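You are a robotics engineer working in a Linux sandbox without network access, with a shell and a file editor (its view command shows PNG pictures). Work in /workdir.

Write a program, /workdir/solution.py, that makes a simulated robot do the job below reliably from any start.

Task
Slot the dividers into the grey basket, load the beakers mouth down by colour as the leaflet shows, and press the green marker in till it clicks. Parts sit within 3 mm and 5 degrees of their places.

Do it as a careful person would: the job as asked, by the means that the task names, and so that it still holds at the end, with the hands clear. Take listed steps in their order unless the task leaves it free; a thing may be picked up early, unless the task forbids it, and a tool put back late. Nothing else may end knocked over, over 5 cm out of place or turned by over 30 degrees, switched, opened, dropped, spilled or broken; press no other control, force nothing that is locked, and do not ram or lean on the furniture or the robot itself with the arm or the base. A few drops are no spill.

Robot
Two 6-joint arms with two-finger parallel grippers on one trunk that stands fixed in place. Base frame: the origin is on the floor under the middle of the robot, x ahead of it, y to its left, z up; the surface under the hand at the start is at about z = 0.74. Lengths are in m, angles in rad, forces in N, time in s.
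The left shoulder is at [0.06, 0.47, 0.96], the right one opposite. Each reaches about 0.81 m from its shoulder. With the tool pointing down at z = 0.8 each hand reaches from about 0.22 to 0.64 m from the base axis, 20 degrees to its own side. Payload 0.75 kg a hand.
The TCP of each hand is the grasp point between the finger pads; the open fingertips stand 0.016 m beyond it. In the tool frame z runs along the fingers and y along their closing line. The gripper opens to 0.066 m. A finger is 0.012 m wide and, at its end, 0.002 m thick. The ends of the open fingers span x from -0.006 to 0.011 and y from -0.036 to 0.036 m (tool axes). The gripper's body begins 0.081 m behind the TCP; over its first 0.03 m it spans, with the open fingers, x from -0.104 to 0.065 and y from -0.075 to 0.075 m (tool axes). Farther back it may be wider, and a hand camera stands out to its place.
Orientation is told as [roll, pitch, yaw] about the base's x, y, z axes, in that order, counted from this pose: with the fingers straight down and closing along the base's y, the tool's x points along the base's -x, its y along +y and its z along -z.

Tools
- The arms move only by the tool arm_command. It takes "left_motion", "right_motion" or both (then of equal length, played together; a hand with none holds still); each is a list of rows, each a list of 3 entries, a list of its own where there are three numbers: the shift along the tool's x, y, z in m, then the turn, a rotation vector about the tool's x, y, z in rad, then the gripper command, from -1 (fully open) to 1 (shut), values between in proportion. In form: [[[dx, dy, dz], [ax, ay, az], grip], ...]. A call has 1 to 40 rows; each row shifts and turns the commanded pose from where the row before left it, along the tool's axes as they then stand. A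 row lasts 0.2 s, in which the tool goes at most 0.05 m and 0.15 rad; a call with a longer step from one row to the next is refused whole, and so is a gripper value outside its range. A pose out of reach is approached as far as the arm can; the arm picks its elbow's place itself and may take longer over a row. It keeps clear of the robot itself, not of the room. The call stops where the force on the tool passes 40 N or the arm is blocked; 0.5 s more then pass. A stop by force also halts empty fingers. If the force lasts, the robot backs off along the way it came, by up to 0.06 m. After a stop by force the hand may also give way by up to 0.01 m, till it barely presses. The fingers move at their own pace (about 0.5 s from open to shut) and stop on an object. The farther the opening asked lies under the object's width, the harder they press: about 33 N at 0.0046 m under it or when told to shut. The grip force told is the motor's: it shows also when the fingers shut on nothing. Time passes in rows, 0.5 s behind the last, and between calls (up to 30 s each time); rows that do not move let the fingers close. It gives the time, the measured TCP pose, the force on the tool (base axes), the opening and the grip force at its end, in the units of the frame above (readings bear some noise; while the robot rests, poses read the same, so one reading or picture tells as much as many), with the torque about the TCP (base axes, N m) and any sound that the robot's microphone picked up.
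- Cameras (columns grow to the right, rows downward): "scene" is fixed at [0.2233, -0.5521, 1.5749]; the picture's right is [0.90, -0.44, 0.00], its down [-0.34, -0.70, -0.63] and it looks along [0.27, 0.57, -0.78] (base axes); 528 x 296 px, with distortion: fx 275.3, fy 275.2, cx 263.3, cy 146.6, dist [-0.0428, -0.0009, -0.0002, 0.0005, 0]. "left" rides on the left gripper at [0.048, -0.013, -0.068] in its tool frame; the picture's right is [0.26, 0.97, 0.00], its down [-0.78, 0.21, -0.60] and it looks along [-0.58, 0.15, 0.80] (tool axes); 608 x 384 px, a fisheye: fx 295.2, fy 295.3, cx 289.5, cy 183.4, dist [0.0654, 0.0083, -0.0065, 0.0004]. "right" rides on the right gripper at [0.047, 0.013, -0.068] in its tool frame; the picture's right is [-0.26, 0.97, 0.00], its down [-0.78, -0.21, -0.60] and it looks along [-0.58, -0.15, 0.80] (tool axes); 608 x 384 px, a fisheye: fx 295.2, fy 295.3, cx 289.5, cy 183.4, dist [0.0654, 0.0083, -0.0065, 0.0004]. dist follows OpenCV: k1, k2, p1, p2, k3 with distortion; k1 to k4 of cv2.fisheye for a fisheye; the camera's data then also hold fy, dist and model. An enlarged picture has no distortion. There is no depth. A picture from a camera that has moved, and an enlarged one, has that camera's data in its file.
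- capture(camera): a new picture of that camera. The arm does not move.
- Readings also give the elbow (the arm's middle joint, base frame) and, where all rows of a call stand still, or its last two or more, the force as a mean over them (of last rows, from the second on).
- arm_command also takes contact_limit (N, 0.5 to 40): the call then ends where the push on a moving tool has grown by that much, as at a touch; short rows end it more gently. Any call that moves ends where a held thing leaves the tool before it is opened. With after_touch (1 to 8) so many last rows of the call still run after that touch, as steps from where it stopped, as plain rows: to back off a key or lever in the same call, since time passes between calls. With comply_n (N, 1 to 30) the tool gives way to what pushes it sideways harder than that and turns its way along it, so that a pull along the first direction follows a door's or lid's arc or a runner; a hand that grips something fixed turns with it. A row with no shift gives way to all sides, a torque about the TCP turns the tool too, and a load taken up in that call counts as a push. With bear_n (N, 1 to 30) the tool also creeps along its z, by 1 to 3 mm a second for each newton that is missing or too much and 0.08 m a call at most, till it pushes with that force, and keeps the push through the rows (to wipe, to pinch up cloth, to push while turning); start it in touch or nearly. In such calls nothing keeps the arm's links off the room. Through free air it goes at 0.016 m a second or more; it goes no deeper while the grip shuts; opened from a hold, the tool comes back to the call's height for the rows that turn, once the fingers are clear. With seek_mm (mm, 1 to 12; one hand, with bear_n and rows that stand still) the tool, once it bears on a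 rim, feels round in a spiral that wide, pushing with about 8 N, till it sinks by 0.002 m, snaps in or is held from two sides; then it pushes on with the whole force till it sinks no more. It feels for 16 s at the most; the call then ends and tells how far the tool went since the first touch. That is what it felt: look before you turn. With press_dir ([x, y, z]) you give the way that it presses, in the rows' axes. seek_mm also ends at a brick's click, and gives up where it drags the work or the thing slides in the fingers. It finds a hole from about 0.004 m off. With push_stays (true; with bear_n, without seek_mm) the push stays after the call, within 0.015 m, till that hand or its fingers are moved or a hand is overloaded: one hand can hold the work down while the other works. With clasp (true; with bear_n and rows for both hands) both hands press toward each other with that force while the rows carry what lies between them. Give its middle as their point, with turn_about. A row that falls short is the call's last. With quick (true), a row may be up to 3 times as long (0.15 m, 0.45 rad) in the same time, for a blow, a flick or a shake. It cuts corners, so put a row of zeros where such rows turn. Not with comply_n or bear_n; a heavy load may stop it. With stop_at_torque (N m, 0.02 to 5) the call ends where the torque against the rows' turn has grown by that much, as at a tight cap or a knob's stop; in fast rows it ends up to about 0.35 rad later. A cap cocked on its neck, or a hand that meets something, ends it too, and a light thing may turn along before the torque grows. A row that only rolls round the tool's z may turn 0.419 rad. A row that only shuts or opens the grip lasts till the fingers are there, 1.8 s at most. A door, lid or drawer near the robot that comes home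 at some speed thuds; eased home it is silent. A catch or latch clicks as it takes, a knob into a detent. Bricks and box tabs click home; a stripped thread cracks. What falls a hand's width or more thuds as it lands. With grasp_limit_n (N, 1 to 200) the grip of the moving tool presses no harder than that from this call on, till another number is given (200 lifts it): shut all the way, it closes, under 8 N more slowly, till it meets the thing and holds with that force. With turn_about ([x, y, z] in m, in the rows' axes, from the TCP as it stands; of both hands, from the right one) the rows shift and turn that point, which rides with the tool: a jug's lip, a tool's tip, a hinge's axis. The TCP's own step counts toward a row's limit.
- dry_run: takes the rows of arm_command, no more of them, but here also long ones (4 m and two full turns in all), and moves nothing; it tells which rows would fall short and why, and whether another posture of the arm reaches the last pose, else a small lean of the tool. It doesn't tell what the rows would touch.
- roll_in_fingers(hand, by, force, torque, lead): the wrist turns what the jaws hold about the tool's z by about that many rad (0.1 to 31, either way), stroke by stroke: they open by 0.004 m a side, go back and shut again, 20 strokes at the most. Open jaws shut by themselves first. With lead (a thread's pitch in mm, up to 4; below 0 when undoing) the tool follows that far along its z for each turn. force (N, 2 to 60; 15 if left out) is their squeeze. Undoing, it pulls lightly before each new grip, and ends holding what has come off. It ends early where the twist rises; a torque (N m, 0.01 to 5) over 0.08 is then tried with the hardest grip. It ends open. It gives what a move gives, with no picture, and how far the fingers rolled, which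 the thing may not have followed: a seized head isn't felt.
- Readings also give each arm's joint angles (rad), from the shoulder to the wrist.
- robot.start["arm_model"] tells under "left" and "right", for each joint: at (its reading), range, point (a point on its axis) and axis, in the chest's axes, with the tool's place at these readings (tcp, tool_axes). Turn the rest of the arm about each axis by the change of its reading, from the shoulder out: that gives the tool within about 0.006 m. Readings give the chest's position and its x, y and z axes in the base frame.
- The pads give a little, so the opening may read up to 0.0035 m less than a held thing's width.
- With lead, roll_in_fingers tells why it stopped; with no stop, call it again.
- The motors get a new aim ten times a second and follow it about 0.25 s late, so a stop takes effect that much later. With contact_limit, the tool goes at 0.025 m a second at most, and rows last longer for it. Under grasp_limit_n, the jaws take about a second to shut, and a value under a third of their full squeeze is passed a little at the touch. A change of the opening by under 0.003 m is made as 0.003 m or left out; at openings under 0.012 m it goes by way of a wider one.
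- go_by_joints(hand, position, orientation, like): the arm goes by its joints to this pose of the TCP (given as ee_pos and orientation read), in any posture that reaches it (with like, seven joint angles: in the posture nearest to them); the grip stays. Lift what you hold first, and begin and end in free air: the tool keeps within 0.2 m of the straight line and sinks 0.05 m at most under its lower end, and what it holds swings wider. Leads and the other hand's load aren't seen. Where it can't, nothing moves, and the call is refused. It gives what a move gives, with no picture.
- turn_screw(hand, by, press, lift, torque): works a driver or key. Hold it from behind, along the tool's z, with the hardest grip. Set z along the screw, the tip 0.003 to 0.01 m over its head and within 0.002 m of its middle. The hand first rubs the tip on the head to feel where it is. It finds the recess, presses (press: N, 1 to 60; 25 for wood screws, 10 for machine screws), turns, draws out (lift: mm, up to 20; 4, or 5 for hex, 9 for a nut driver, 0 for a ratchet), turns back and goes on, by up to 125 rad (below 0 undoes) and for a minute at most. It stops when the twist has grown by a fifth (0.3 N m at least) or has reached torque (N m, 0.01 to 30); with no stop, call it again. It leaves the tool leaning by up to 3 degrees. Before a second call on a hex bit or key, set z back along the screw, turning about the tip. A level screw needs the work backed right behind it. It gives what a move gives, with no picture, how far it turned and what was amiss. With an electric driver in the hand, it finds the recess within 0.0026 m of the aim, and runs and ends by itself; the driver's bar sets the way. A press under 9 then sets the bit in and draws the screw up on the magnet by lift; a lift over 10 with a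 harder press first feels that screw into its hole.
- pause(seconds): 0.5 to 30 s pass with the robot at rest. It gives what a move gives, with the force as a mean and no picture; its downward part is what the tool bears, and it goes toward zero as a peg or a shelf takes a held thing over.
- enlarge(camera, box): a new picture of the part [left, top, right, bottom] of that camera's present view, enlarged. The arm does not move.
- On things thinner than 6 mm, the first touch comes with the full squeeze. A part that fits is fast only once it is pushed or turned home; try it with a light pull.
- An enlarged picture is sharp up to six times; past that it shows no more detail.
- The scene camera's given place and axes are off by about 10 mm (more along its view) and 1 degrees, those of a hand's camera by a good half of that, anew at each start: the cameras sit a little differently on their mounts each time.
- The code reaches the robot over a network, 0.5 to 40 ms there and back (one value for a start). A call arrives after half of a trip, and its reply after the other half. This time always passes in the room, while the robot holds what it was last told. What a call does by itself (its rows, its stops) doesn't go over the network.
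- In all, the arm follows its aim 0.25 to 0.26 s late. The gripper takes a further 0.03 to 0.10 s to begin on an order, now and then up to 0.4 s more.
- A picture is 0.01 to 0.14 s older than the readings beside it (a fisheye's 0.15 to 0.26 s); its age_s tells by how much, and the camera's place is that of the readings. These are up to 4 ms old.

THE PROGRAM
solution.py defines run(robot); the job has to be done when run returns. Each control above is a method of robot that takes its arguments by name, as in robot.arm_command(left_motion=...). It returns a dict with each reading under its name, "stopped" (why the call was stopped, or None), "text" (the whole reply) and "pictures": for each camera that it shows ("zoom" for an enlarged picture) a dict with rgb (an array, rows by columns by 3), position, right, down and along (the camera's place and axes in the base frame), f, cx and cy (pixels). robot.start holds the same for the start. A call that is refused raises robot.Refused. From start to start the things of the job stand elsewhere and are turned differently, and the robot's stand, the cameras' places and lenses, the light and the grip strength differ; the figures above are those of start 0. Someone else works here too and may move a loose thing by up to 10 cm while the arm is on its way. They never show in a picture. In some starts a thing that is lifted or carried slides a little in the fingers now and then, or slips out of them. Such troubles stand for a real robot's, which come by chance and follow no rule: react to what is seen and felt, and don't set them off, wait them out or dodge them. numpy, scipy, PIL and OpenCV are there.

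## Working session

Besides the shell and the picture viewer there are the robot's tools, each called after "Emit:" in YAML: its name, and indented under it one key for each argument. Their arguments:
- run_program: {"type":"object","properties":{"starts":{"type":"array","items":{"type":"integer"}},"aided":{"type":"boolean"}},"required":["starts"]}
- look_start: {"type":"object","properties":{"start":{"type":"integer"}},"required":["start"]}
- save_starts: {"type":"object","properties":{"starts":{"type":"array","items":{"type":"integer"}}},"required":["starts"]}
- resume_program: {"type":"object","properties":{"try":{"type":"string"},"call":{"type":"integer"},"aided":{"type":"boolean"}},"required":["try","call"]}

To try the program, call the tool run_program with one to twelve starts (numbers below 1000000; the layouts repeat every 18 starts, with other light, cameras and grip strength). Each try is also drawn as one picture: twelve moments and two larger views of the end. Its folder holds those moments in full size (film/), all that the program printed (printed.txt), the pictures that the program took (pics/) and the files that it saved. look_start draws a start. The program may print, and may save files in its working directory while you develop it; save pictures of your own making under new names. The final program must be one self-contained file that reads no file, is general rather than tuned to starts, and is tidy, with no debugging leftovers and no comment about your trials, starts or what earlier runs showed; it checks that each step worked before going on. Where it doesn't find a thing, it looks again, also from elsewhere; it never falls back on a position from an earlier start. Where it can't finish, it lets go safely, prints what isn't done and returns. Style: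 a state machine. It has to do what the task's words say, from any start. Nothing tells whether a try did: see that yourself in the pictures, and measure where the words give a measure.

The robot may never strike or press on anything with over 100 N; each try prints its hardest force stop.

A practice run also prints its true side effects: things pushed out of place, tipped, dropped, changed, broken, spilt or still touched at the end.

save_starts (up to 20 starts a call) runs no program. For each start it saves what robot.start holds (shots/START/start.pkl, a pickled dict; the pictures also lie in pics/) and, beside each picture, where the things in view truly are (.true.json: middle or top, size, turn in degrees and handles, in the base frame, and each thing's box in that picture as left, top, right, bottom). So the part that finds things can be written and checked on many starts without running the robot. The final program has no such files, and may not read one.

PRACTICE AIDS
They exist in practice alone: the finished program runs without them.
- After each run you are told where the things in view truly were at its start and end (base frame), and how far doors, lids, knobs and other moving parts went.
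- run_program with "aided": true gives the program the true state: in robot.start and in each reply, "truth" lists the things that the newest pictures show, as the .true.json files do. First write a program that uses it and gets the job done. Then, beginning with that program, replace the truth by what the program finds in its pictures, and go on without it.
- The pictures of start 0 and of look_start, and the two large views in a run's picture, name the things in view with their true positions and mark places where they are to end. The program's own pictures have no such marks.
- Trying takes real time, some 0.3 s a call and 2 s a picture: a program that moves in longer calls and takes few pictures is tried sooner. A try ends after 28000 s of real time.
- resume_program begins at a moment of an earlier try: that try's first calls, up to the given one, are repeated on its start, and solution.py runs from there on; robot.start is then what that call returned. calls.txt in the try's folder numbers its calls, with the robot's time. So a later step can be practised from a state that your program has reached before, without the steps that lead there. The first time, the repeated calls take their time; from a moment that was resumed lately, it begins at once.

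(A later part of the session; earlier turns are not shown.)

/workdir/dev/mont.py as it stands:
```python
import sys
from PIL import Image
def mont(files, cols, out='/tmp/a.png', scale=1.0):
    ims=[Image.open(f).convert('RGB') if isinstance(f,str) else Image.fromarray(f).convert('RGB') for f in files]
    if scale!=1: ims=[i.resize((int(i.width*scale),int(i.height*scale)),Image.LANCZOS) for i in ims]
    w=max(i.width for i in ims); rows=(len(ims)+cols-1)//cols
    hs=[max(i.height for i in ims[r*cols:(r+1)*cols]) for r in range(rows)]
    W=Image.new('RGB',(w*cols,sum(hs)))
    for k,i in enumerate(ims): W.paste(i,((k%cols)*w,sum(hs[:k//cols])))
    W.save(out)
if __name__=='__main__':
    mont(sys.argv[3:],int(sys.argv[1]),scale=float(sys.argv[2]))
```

```bash
cd /workdir && cat src/p6*
```

```text
# ----------------------------------------------------------------------------------------------
# Looking at the table
# ----------------------------------------------------------------------------------------------

SAFE_HEIGHT = 0.96
BEAKER_COLOURS = ('blue', 'yellow', 'red')

# Ways to look at a point: the camera's distance, the hand's yaw against the point's bearing, and its tilt.
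VANTAGES = np.array(list(itertools.product(np.arange(0.16, 0.5, 0.02), np.arange(-12, 13) * 0.15, np.arange(-3, 11) * 0.1)))
CALIBRATION_VANTAGES = ((0.36, 0, 0), (0.30, 0.7, 0.2), (0.27, 1.5, 0), (0.32, 0, 0.45), (0.28, -1.4, 0.1), (0.26, -0.7, 0),
                        (0.32, 0.3, 0.2), (0.32, -1.0, 0.3), (0.34, 1.1, 0.3))
SCAN_SPOTS = np.array([(x, y, TABLE + 0.04) for y in (-0.29, -0.08, 0.14, 0.34, 0.54) for x in (0.37, 0.57)])


class Scene:
    """The two arms, and what their cameras have found on the table."""

    def __init__(self, robot):
        self.sounds = []
        self.arms = self.left, self.right = [Arm(robot, side, self.sounds) for side in ('left', 'right')]
        self.basket, self.basket_home, self.stand, self.things = Basket(np.eye(4)), None, None, []
        self.front, self.trodden = None, []

    @property
    def parts(self):
        return [self.basket] + self.things + [self.stand] * (self.stand is not None)

    def named(self, name):
        return [part for part in self.things if part.name == name]

    def other(self, arm):
        return self.right if arm is self.left else self.left

    def nearer_arm(self, point):
        return self.left if point[1] > 0 else self.right

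    def is_held(self, part):
        return any(arm.load is part for arm in self.arms)

    def over_basket(self, point):
        x, y, _ = apply(inverse(self.basket.T), point)
        least = BOSS[0, 1] if abs(x) < BOSS[1, 0] else -BASKET_HALF[1]
        return abs(x) < BASKET_HALF[0] and least < y < BASKET_HALF[1]

    def in_basket(self, part):
        return part in self.things and not self.is_held(part) and self.over_basket(part.place)

    def on_stand(self, part):
        return (self.stand is not None and isinstance(part, Divider) and not self.is_held(part)
                and self.stand.clearance(part.place) < 0.005)

    def occupant(self, T, other_than=None):
        """The beaker or marker that leaves no room for a beaker at the pose T, if there is one."""
        return next((part for part in self.things if isinstance(part, Round) and part is not other_than
                     and np.linalg.norm((part.place - T[:3, 3])[:2]) < 0.03 + part.radius(0)), None)

    def inset(self, points):
        """How far points lie behind the table's front edge."""
        return apply(inverse(self.front), points)[..., 0]

    def basket_strayed(self):
        """Whether the robot has left the basket too far from where it stood, by its body's middle or that of the whole."""
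        middles = np.array([[0, 0, 0], [0, (BOSS[0, 1] + BASKET_HALF[1]) / 2, 0]])
        say('basket away', (inverse(self.basket_home) @ self.basket.T)[:2, 3] * 1e3, np.degrees(yaw_of(inverse(self.basket_home) @ self.basket.T)))
        return np.linalg.norm(apply(self.basket.T, middles) - apply(self.basket_home, middles), axis=1).max() > 0.047

    def shift_base(self, base, T):
        """Gives the basket or the stand a new pose; what it bears goes along."""
        for part in list(filter(self.in_basket if base is self.basket else self.on_stand, self.things)):
            part.T = T @ inverse(base.T) @ part.T
        base.T = T

    # -- Moving about ---------------------------------------------------------------------------

    def rise(self, arm):
        if arm.tool[2, 3] < SAFE_HEIGHT - 0.012:
            arm.hoist(arm.tool, SAFE_HEIGHT - arm.tool[2, 3], 0.016)

    def apart(self, arm, poses):
        """The room that an arm would leave to the other one at each of some poses."""
        other = self.other(arm)
        balls = arm.chain.bulk(poses)[..., None, :] - other.chain.bulk(other.tool)
        return np.linalg.norm(balls, axis=-1).min((-1, -2)) - 0.09

    def travel(self, arm, T, height=0.0):
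        """Goes to some height above the pose T, by way of the safe height unless it is nearly there."""
        goal = arm.above(T, height)
        miss = arm.miss(goal)
        if np.hypot(*miss[:2]) < 0.025 and np.linalg.norm(miss[3:]) < 0.3:
            return arm.line(goal)
        self.rise(arm)
        arm.swing(arm.above(T, max(height, SAFE_HEIGHT - T[2, 3])))
        if goal[2, 3] < SAFE_HEIGHT - 0.003:
            arm.hoist(T, height, 0.016)

    def park(self, arm):
        """Takes an arm out of the way; the other one goes first if it bars the way."""
        if np.linalg.norm(arm.miss(arm.rest)[:3]) > 0.04:
            if self.apart(arm, arm.arc(arm.rest)).min() < 0.03:
                self.travel(self.other(arm), self.other(arm).rest)
            self.travel(arm, arm.rest)

    def vantages(self, arm, target):
        """The tool's poses for all ways to look at a point, and which of them are in reach and clear of everything."""
        distance, yaw, tilt = VANTAGES.T
        x, y, _ = target - arm.chain.shoulder
        R = rot(np.outer(yaw + np.arctan2(y, x), UP)) @ rot(np.outer(tilt, [0, -1, 0])) @ TOOL_DOWN
        sight = unit(arm.mount[:3, 2] - 0.3 * arm.mount[:3, 1])
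        poses = np.tile(np.eye(4), (len(R), 1, 1))
        poses[:, :3, :3], poses[:, :3, 3] = R, target - distance[:, None] * (R @ sight) - R @ arm.mount[:3, 3]
        free = (poses[:, 2, 3] > 0.90) & (poses[:, 0, 3] < 0.6) & (self.apart(arm, poses) > 0.07)
        return poses, free & (arm.chain.slack(poses) > 0.008)

    def take_vantage(self, arm, poses, costs):
        """Goes to the best of some poses to which the way is free, and opens the fingers if they are empty."""
        if not arm.load and arm.grip > -1:
            self.rise(arm)
            arm.grip = -1.0
        for k in np.argsort(costs)[:np.isfinite(costs).sum()]:
            if self.apart(arm, arm.arc(poses[k])).min() > 0.05:
                return self.travel(arm, poses[k])
        raise Trouble(f'the {arm.side} arm has no place to look from')

    def aim(self, arm, target, distance, yaw=0.0, tilt=0.0):
        """Points the camera at a target, as nearly in the given way as can be."""
        poses, possible = self.vantages(arm, target)
        costs = (((VANTAGES - [distance, yaw, tilt]) / [0.05, 0.4, 0.2]) ** 2).sum(1)
        self.take_vantage(arm, poses, np.where(possible, costs, np.inf))

    def aim_across(self, arm, plate, slant):
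        """Points the camera at the face of an upright plate, from some angle above the level."""
        poses, possible = self.vantages(arm, plate[:3, 3])
        eyes = unit(apply(inverse(plate), (poses @ arm.mount)[:, :3, 3]))
        distance, yaw, _ = VANTAGES.T
        costs = ((eyes[:, 0] / 0.3) ** 2 + ((np.arcsin(eyes[:, 2]) - slant) / 0.15) ** 2 + ((distance - 0.28) / 0.1) ** 2
                 + 0.3 * yaw ** 2)
        self.take_vantage(arm, poses, np.where(possible, costs, np.inf))

    def look(self, arm, points=None):
        """A picture from a hand's camera with both hands masked."""
        view, other = arm.look(points), self.other(arm)
        into = inverse(view.pose) @ other.tool
        block_fingers(view, inverse(into), other.gap)
        view.block(view.outline(apply(into, np.vstack([HAND_BODY, HAND_BODY[::3] - 0.12 * UP]))))
        return view

    # -- Calibration ----------------------------------------------------------------------------

    def find_mount(self, arm):
        """Fits the camera's mount to the open fingers, against several backgrounds if need be."""
        fits = []
        arm.set_gap(OPEN_GAP)
        for yaw, height in ((0, 0.07), (0.9, 0.03), (-0.9, 0.03), (1.8, 0.09), (-1.8, 0.09)):
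            self.travel(arm, tool_pose(arm.chain.shoulder + [0.34, 0, height], yaw, 0.2))
            view = arm.look()
            view.blocked[:] = 0
            fits.append(fit_mount(view, arm.told_mount, arm.gap))
            if sum(fit.match > 0.88 for fit in fits) >= 2:
                break
        best, second = sorted(fits, key=lambda fit: -fit.match)[:2]
        say('mount', arm.side, np.array([f.match for f in fits]))
        if best.match < 0.6:
            raise Trouble(f'the {arm.side} camera does not show its fingers')
        arm.mount = arm.finger_mount = inverse(between(best.T, second.T, 0.5 * (second.match > 0.8)))

    def search_basket(self, arm):
        """Looks for the basket round its last pose; gives the view that shows it and the fit."""
        for x, y, yaw in ((0, 0, 0), (0, 0.1, 0.5), (0, -0.1, -0.5), (0.08, 0, -0.9), (-0.1, 0, 0.9)):
            self.aim(arm, self.basket.place + [x, y, 0], 0.38, yaw)
            view = self.look(arm)
            fit = self.hunt_basket(view)
            if Basket.good(fit):
                return view, fit
        raise Trouble('the basket is not to be seen')

    def hunt_basket(self, view):
        """Fits the basket, with what it holds, wherever a view shows it; it is taken to be less than half turned round."""
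        before, fits = self.basket.T, []
        for T in [before] + Basket.candidates(view):
            self.shift_base(self.basket, T if (inverse(before) @ T)[0, 0] > 0 else T @ HALF_TURN)
            T, load = inverse(view.pose) @ self.basket.T, list(filter(self.in_basket, self.things))
            fits += [self.basket.fit(view, T, load, 0.024, 0.05), self.basket.fit_by_grid(view, T)]
        fit = best_fit(fit for fit in fits if fit.count >= Basket.least_count)
        if 0.45 < fit.match < 0.75:
            self.shift_base(self.basket, view.pose @ fit.T)
            closer = self.look(view.arm, self.basket.corners(0.01))
            fit = best_fit([fit, self.basket.fit(closer, fit.T, list(filter(self.in_basket, self.things)), 0.008)])
        self.shift_base(self.basket, before)
        say('hunt basket', '%.2f %d' % (fit.match, fit.count), ['%.2f %d' % (fit.match, fit.count) for fit in fits])
        return fit

    def calibrate_arm(self, arm, calibration, count):
        """Views the basket from several postures; gives the evidence that its boss is where it is thought to be."""
        evidence, missed = [], 0
        for vantage in CALIBRATION_VANTAGES:
            self.basket.T = calibration.basket
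            self.aim(arm, self.basket.place, *vantage)
            view = self.look(arm)
            fit = self.basket.fit(view, inverse(view.pose) @ self.basket.T, [], *calibration.doubt(view))
            if fit.match < 0.78:
                fit = best_fit([fit, self.hunt_basket(view)])
            say('calibrate', arm.side, '%.2f %d surprise %.1f' % (fit.match, fit.count, calibration.surprise(view, fit)))
            if Basket.good(fit) and calibration.surprise(view, fit) < 8:
                calibration.add(view, fit)
                evidence.append(self.basket.boss_evidence(view, fit.T, []))
            else:
                missed += 1
            if len(evidence) == count:
                self.park(arm)
                return sum(evidence)
            if missed == 3:
                break
        raise Trouble(f'the {arm.side} arm could not be calibrated on the basket')

    def calibrate(self):
        """Calibrates both arms on the basket, which must stay where it is meanwhile."""
        self.basket = Basket(flat_pose(0.46, 0.08, 0))
        for arm in self.arms:
            self.park(arm)
        for arm in self.arms:
            if arm.finger_mount is arm.told_mount:
                self.find_mount(arm)
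        view, fit = self.search_basket(self.left)
        calibration = Calibration(self.arms, view.pose @ fit.T)
        calibration.add(view, fit)
        rounds = (self.left, 6), (self.right, 6), (self.left, 1)
        evidence = sum(self.calibrate_arm(arm, calibration, count) for arm, count in rounds)
        if abs(evidence) < 1:
            raise Trouble('the basket\'s boss is not to be seen')
        self.basket_home = calibration.basket if evidence > 0 else calibration.basket @ HALF_TURN
        self.basket = Basket(self.basket_home)
        self.basket.body += self.basket.boss

    def find_front(self):
        """Finds the table's front edge; failing that, the table is trusted no nearer than the basket stands."""
        lines = np.array([flat_pose(x, 0, yaw) for x in np.arange(0.1, 0.4, 0.004) for yaw in np.arange(-20, 21) * 0.01])
        lengths = np.zeros(len(lines))
        for looks, (yaw, arm) in enumerate(itertools.product((0.6, 0.0, -0.6), self.arms), 1):
            side = np.sign(arm.chain.shoulder[1])
            self.park(self.other(arm))
            self.aim(arm, np.array([0.29, 0.06 + 0.14 * side, TABLE]), 0.36, side * yaw)
            lengths += brink_lengths(self.look(arm), lines)
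            say('front', lines[lengths.argmax(), 0, 3], yaw_of(lines[lengths.argmax()]), lengths.max())
            if looks > 1 and lengths.max() > 0.4:
                self.front = lines[lengths.argmax()]
                return
        self.front = flat_pose(self.basket.corners()[:, 0].min(), 0, 0)

    # -- Keeping track --------------------------------------------------------------------------

    def sight_basket(self, view, trust=1.0):
        """Fits the basket near its pose, and then takes the basket's word for the view's pose.

        The basket's pose takes up the share trust of a small difference; a large one needs a full view.
        """
        start = inverse(view.pose) @ self.basket.T
        fit = self.basket.fit(view, start, self.parts, 0.003, 0.004)
        say('  basket', view.arm.side, '%.2f %d' % (fit.match, fit.count), pose_vector(inverse(start) @ fit.T) * 1e3)
        if fit.count and fit.match < 0.72:
            closer = self.look(view.arm, self.basket.corners())
            near, far = (self.basket.fit(closer, start, self.parts, doubt, 0.004) for doubt in (0.003, 0.02))
            fit = far if far.match > near.match + 0.12 else near
            say('  basket', view.arm.side, '%.2f %d' % (fit.match, fit.count), pose_vector(inverse(start) @ fit.T) * 1e3, 'closer')
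        T = levelled(view.pose @ fit.T)
        moved = np.linalg.norm(apply(T, self.basket.rim) - apply(self.basket.T, self.basket.rim), axis=1).max() > 0.005
        if fit.count * (fit.match - 0.5) < 12 or (moved and not Basket.good(fit)):
            return False
        self.shift_base(self.basket, T if moved else between(self.basket.T, T, trust))
        view.pose, view.height_doubt = self.basket.T @ inverse(fit.T), 0.0007
        return True

    def find_basket(self, arm):
        """Finds the basket again with a free hand, wherever it has got to."""
        self.park(self.other(arm))
        self.aim(arm, self.basket.place, 0.32)
        view = self.look(arm)
        if not self.sight_basket(view):
            view, fit = self.search_basket(arm)
            T = levelled(view.pose @ fit.T)
            self.basket_home = T @ inverse(self.basket.T) @ self.basket_home
            self.shift_base(self.basket, T)
            self.sight_basket(view)
        return view

    def stand_has_moved(self, view):
        """Whether a view misses the stand's outline where it should show enough of it."""
        fit = self.stand.locate(view, self.parts, 0.004)[1]
        say('  stand %.2f %d' % (fit.match, fit.count), pose_vector(inverse(self.stand.T) @ view.pose @ fit.T) * 1e3)
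        return fit.match < 0.45 and len(self.stand.visible(view, fit.T, self.parts)) >= 12

    def sight(self, view, part, reach=0.006, lenience=0.0):
        """Fits a part that rests near its pose, and tells whether it is there."""
        before = part.T
        if part.toppled:
            fit = part.refine(view, inverse(view.pose) @ before, self.parts, [0.002] * 3 + [0.02, 0.02, 0.005], reach)
            part.T = view.pose @ fit.T
        else:
            T, fit = part.locate(view, self.parts, reach, *part.play, view.height_doubt)
            part.T = flat_pose(*apply(T, part.pinch)[:2], yaw_of(T), before[2, 3])
        there = part.good(fit, lenience) and part.coloured(view, self.parts)[1] > 0.6
        say('  sight', part.name, '%.2f %d' % (fit.match, fit.count), np.array(part.coloured(view, self.parts)), pose_vector(inverse(before) @ part.T) * 1e3, there)
        note('part', part.name, before, part.T, view.pose)
        if not there:
            part.T = before
        return there

    def sight_load(self, view, arm, free):
        """Fits the part in a hand, and corrects the hold by those of its shifts and turns that the view is trusted with."""
        part = arm.load
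        T, fit = part.locate_held(view, self.parts, 0.0006)
        seen = arm.camera @ fit.T if view.arm is arm else T
        change = pose_vector(about(-part.pinch, inverse(part.T) @ seen))
        say('  held', view.arm.side, '%.2f %d' % (fit.match, fit.count), change * 1e3)
        note('part', part.name, part.T, T, view.pose)
        if part.good(fit):
            arm.bear(part, part.T @ about(part.pinch, small_pose(change * free)))
        return part.good(fit)

    def review(self, view):
        """Forgets the beakers and the marker where a view shows that they are gone, and takes in those that are new."""
        for part in list(self.things):
            if isinstance(part, Round) and not self.is_held(part) and not part.fixed and view.overlooks(part.place):
                seen, share = part.coloured(view, self.parts)
                if seen > 0.6 and share < 0.6 and not self.sight(view, part, 0.012):
                    say('gone', part.name, part.place * 1e3)
                    self.things.remove(part)
        found = [Beaker(colour, T) for colour in BEAKER_COLOURS for T in Beaker(colour, np.eye(4)).candidates(view, TABLE, 4)]
        if not self.named('green marker'):
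            marker = Marker(self.basket.T @ shift(SOCKET + MARKER_STROKE * UP))
            if marker.coloured(view, self.parts)[1] > 0.6 and self.sight_in_socket(view, marker) is not None:
                self.things.append(marker)
            else:
                found += map(Marker, marker.candidates(view, TABLE + BLOCK_HEIGHT, 2))
        for part in sorted(found, key=lambda part: np.linalg.norm(part.place - view.pose[:3, 3])):
            known = self.named(part.name)
            if not view.overlooks(part.place) or any(other.clearance(part.place + part.middle) < 0.01 for other in known):
                continue
            if self.over_basket(part.place):
                part.T = shift(FLOOR * UP) @ part.T
            if self.sight(view, part, 0.012):
                self.take_in(part)

    def take_in(self, part):
        """Notes a part that has been found; what was thought to be in its place is not."""
        say('found', part.name, part.place * 1e3)
        self.trodden.append(part.place)
        self.things = [other for other in self.things if self.is_held(other) or self.in_basket(other)
                       or other.clearance(apply(part.T, part.middle)) > 0.008] + [part]

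    def examine(self, beaker, arm):
        """Measures a beaker from above, from several places if need be, and forgets it if it is not there."""
        for arm, yaw in ((arm, 0), (self.other(arm), 0), (arm, 0.8)):
            self.park(self.other(arm))
            self.aim(arm, apply(beaker.T, beaker.middle), 0.26, yaw, -0.2)
            view = self.look(arm)
            if self.in_basket(beaker) and not self.sight_basket(view, 0.5):
                view = self.find_basket(arm)
                continue
            self.review(view)
            if beaker not in self.things or self.sight(view, beaker):
                return view
        self.things.remove(beaker)
        return view

    def sight_in_socket(self, view, marker):
        """How the marker is shifted and turned from its seat, about its middle, or None if a view does not show it there."""
        seat = inverse(view.pose) @ self.basket.T @ shift(SOCKET)
        fits = [marker.refine(view, seat @ shift(height * UP), self.parts, [0.0006, 0.0006, 0.004, 0.04, 0.04, 0.02], 0.003)
                for height in (0, MARKER_STROKE)]
        fit = best_fit(fits)
        T = about(-marker.middle, inverse(seat) @ fit.T)
        say('  socket %.2f %d' % (fit.match, fit.count), T[:3, 3] * 1e3, np.degrees(T[:2, 2]))
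        note('part', marker.name, view.pose @ fit.T, view.pose @ fit.T, view.pose)
        return T if marker.good(fit) and np.hypot(*T[:2, 3]) < 0.004 else None

    def forget_stand(self):
        self.things, self.stand = [part for part in self.things if not self.on_stand(part)], None

    def read_stand(self, arm, near):
        """Looks at the stand from above, and at which divider is in which of its clips."""
        self.park(self.other(arm))
        for yaw in (0, 0.8, -0.8):
            self.aim(arm, near, 0.36, yaw, -0.2)
            view = self.look(arm)
            stand, match = Stand.find(view)
            say('read stand %.2f' % match, stand and [part.colour for part in stand.stock(view)])
            if match > 0.84:
                self.forget_stand()
                self.stand, stock = stand, stand.stock(view)
                self.things += [part for part in stock if part.colour == 'black'
                                or part.good(part.locate(view, stock, 0.002, *part.play)[1])]
            if not stand or not self.lacks_dividers():
                return
            near = stand.place

    def lacks_dividers(self):
        return any('divider' in name for name in self.lacking())

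    def lacking(self):
        """The names of the parts of which too few are known."""
        names = [seat.name for seat in SEATS]
        return [name for name in dict.fromkeys(names) if len(self.named(name)) < names.count(name)]

    def study_stray(self, view, colour):
        """If a view shows a stray patch of a colour, looks at it from three sides and takes in the beaker that fits it."""
        beaker, sights = Beaker(colour, np.eye(4)), []
        patch = beaker.stray_patch(view, self.parts)
        if patch is None:
            return
        near = view.ground(patch.mean(0), TABLE + RIM / 2)
        arm = self.nearer_arm(near)
        self.park(self.other(arm))
        for yaw in (1.1, 0, -1.1):
            self.aim(arm, near, 0.28, yaw)
            view = self.look(arm)
            patch = beaker.stray_patch(view, self.parts)
            if patch is not None and np.linalg.norm(view.ground(patch.mean(0), near[2]) - near) < 0.08:
                sights.append((view, patch))
        if len(sights) < 2:
            return
        beaker.T, match = beaker.locate_fallen(sights, self.parts)
        say('stray', colour, '%.2f lean %.2f' % (match, lean_of(beaker.T)), apply(beaker.T, beaker.middle) * 1e3)
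        note('part', beaker.name, beaker.T, beaker.T, sights[-1][0].pose)
        if not beaker.toppled:
            beaker.T = levelled(beaker.T, TABLE + FLOOR * self.over_basket(beaker.place))
        if match > 0.6 and (beaker.toppled or self.sight(sights[1][0], beaker)):
            self.take_in(beaker)

    def scan(self, near, yaw):
        """Looks over the table, beginning near a point, until all parts are found. Later scans also heed fallen beakers."""
        spots, stand_read, again = list(SCAN_SPOTS), False, bool(self.trodden)
        if again:
            spots.append(near)
        while spots and self.lacking():
            near = spots.pop(np.argmin([np.linalg.norm(spot - near) for spot in spots]))
            arm = self.nearer_arm(near)
            self.park(self.other(arm))
            self.aim(arm, near, 0.36, yaw)
            view = self.look(arm)
            for colour in BEAKER_COLOURS:
                if again and colour + ' beaker' in self.lacking():
                    self.study_stray(view, colour)
            self.review(view)
            if self.lacks_dividers() and not stand_read:
                stand, match = Stand.find(view)
                say('stand %.2f' % match)
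                if match > 0.6:
                    self.read_stand(self.left, stand.place)
                    stand_read = self.stand is not None
```

```bash
cd /workdir && ls runs | tail -15; cat runs/046_start231/printed.txt; cat dev/pm.py dev/pt.py
```

```text
045_start1069
045_start1070
045_start1071
046_start224
046_start225
046_start226
046_start227
046_start228
046_start229
046_start230
046_start231
046_start232
046_start233
046_start234
046_start235
slot: the black divider has left the left hand
slot: the divider does not go into its grooves
slot: the divider does not go into its grooves
slot: the divider does not go into its grooves
slot: the divider does not go into its grooves
slot: the divider does not go into its grooves
slot: a pose is out of the left arm's reach
slot: the black divider has left the left hand
recover: the basket is not to be seen
recover: the basket is not to be seen
recover: the basket is not to be seen
recover: the basket is not to be seen
not done: a black divider is not in its place
not done: a black divider is not in its place
not done: a white divider is not in its place
not done: a white divider is not in its place
not done: a blue beaker is not in its place
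not done: a blue beaker is not in its place
not done: a blue beaker is not in its place
not done: a yellow beaker is not in its place
not done: a yellow beaker is not in its place
not done: a yellow beaker is not in its place
not done: a red beaker is not in its place
not done: a red beaker is not in its place
not done: a red beaker is not in its place
not done: a green marker is not in its place
not done: the basket is not back where it stood
# pm.py run n1 n2 ... : montage of a run's own pictures
import sys,glob,cv2,os,numpy as np
sys.path.insert(0,'/workdir/dev')
from mont import mont
ims=[]
for n in sys.argv[2:]:
    f=glob.glob(f'/workdir/runs/{sys.argv[1]}/pics/{int(n):03d}_*.png')[0]
    im=cv2.resize(cv2.imread(f)[...,::-1],(608,384)).copy(); im=np.uint8(255*(im/255.)**0.75)
    cv2.putText(im,os.path.basename(f),(4,16),0,0.55,(0,255,0),2); ims.append(im)
mont(ims,3 if len(ims)!=4 else 2,scale=float(os.environ.get('S',0.8)))
# pt.py run t0 t1 : the run's own pictures with their times
import sys,glob,os
run=sys.argv[1]; T=[l.split()[1] for l in open(f'/workdir/runs/{run}/calls.txt') if l.split()[-1] in('capture','enlarge')]
F=sorted((os.path.basename(f)[:-4] for f in glob.glob(f'/workdir/runs/{run}/pics/*.png')),key=lambda s:int(s.split('_')[0]))
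F=[f for f in F if int(f.split('_')[0])>0]
print(len(T),len(F),' '.join(f'{f.replace("_left","L").replace("_right","R").replace("_zoom","z")}@{float(t):.0f}' for f,t in zip(F,T) if float(sys.argv[2])<=float(t)<=float(sys.argv[3])))
```

```bash
cd /workdir && python3 dev/pm.py 046_start231 1149 1159 1173 1191 1200 1210 1213 1220 1227 && cp /tmp/a.png /tmp/a1.png && python3 dev/pm.py 046_start230 140 159 165 172 184 191 && cp /tmp/a.png /tmp/a2.png; cat runs/046_start230/printed.txt
```

```text
pick: the left hand cannot get round the basket
set: the yellow beaker has left the right hand
set: the red beaker has left the right hand
```

View /tmp/a1.png

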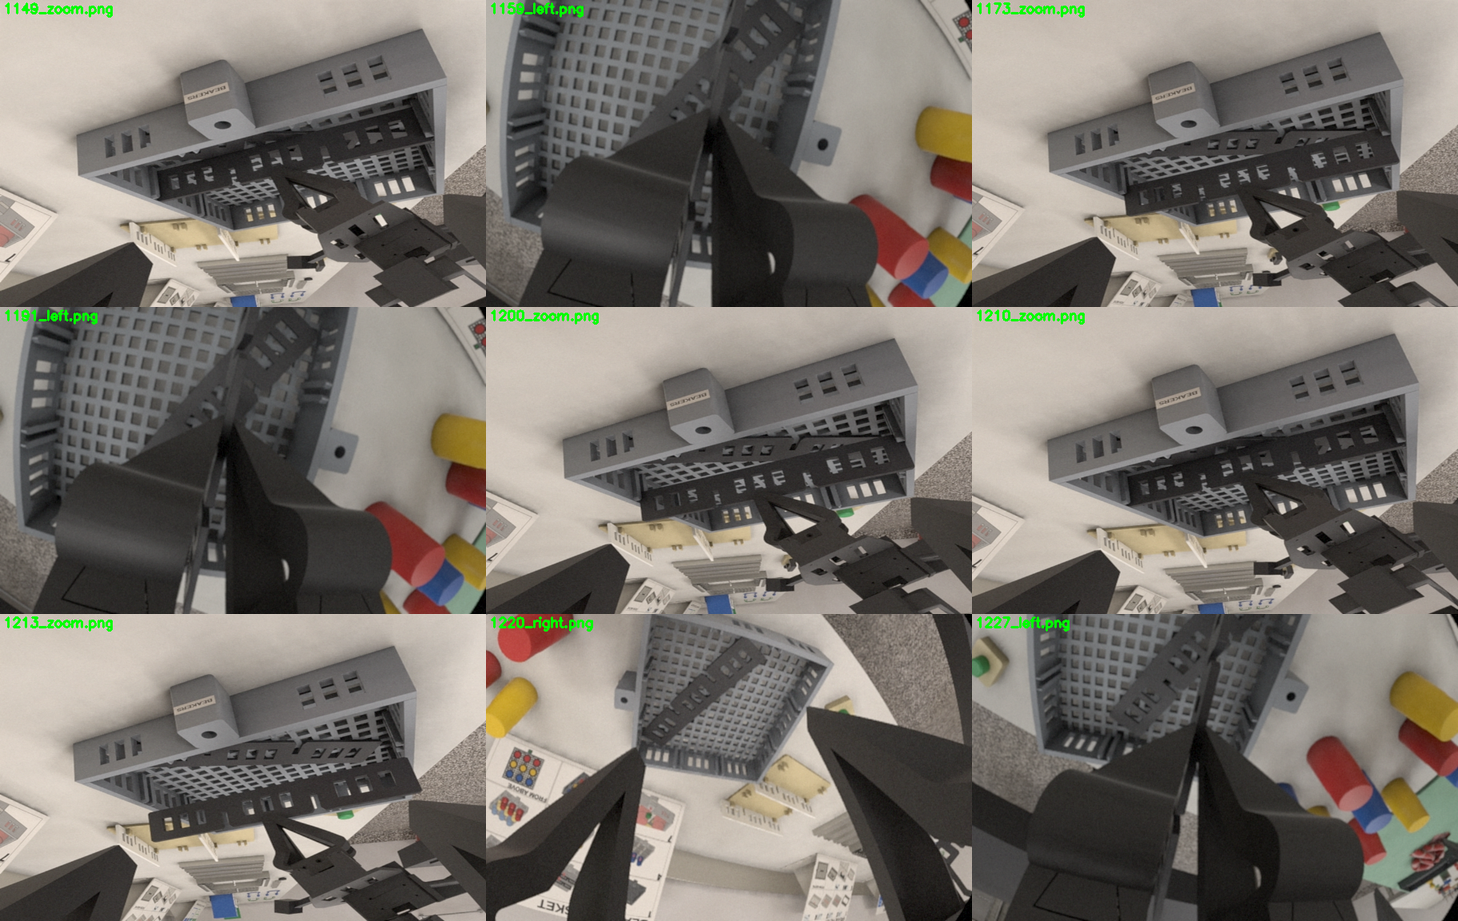

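View /tmp/a2.png

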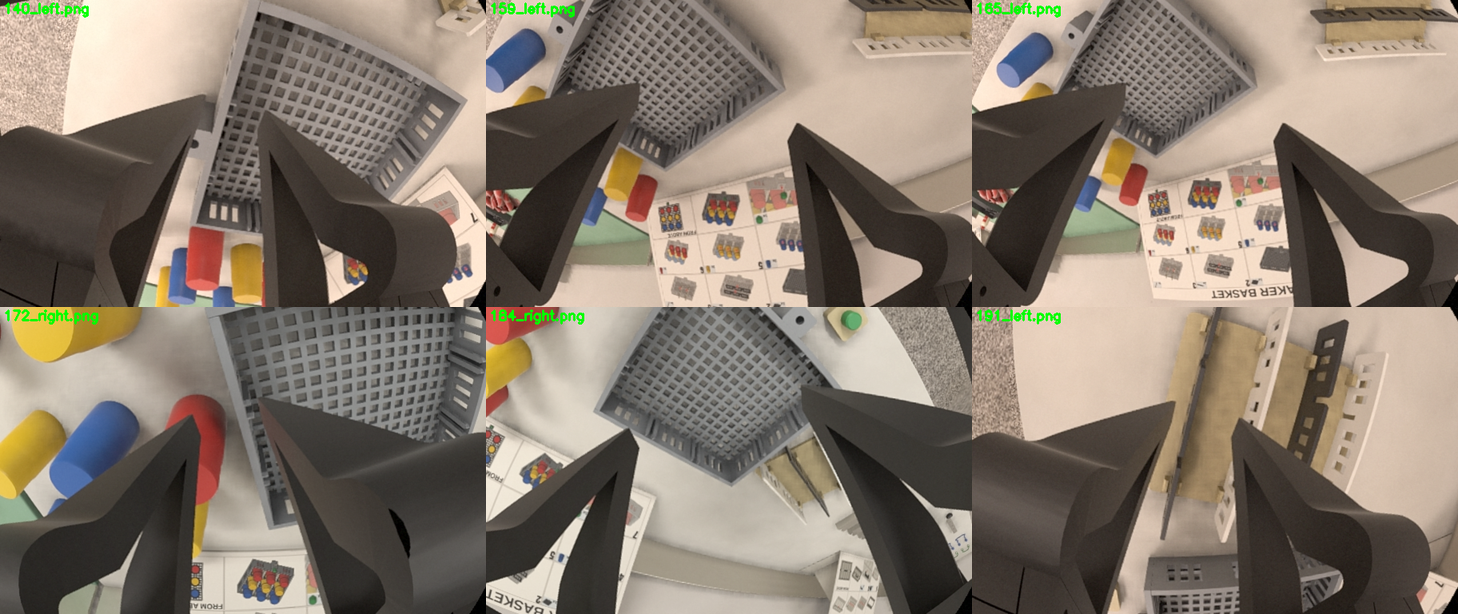

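```bash
cd /workdir && for d in $(ls runs | grep -E '^0(3[3-9]|4[0-9])_'); do n=$(grep -c 'not done' runs/$d/printed.txt); l=$(grep -c 'has left' runs/$d/printed.txt); if [ $n -gt 0 ]; then echo "$d notdone=$n left=$l :: $(grep -v -E 'TRUTH|not done' runs/$d/printed.txt | head -4 | tr '\n' ';' | cut -c1-230)"; fi; done; for b in $(ls runs | cut -c1-3 | sort -u | tail -16); do echo -n "$b:$(ls runs | grep -c ^${b}_) "; done; echo
```

```text
033_start177 notdone=13 left=1 :: slot: the black divider has left the left hand;slot: the divider does not go into its grooves;
034_start75 notdone=1 left=0 :: after click (0, [0.515, 0.034, 0.794]);  [ 1.26 -1.02 -0.85] [8.9, -6.2, 20.0];  under 14 (2, [0.514, 0.035, 0.794]);  after (1, [0.514, 0.035, 0.795]);
034_start93 notdone=1 left=0 :: after click (1, [0.515, 0.032, 0.795]);  [ 0.64  2.65 -1.25] [0.8, 1.7, 15.0];  under 14 (4, [0.515, 0.031, 0.795]);  after (2, [0.515, 0.031, 0.795]);
036_start1001 notdone=2 left=2 :: pick: the blue beaker has left the right hand;set: the red beaker has left the left hand;
039_start1025 notdone=1 left=0 :: press: the marker has not clicked;
041_start1044 notdone=1 left=3 :: set: the blue beaker has left the right hand;set: the blue beaker cannot be put down as it is held;pick: the yellow beaker has left the right hand;set: a pose is out of the right arm's reach;
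041_start1051 notdone=8 left=1 :: set: the blue beaker cannot be put down as it is held;set: the blue beaker has left the left hand;
043_start216 notdone=8 left=1 :: pick: the left arm was stopped on its way;set: the blue beaker cannot be put down as it is held;recover: the blue beaker has left the left hand;
043_start217 notdone=8 left=1 :: set: the blue beaker has left the right hand;
045_start1069 notdone=13 left=0 :: pick: test: stopped;pick: the left hand has missed the black divider;pick: the left hand has missed the black divider;pick: the left hand has missed the black divider;
046_start231 notdone=15 left=2 :: slot: the black divider has left the left hand;slot: the divider does not go into its grooves;slot: the divider does not go into its grooves;slot: the divider does not go into its grooves;
031:1 032:1 033:12 034:3 035:8 036:12 037:12 038:12 039:12 040:12 041:12 042:12 043:12 044:2 045:6 046:12 
```

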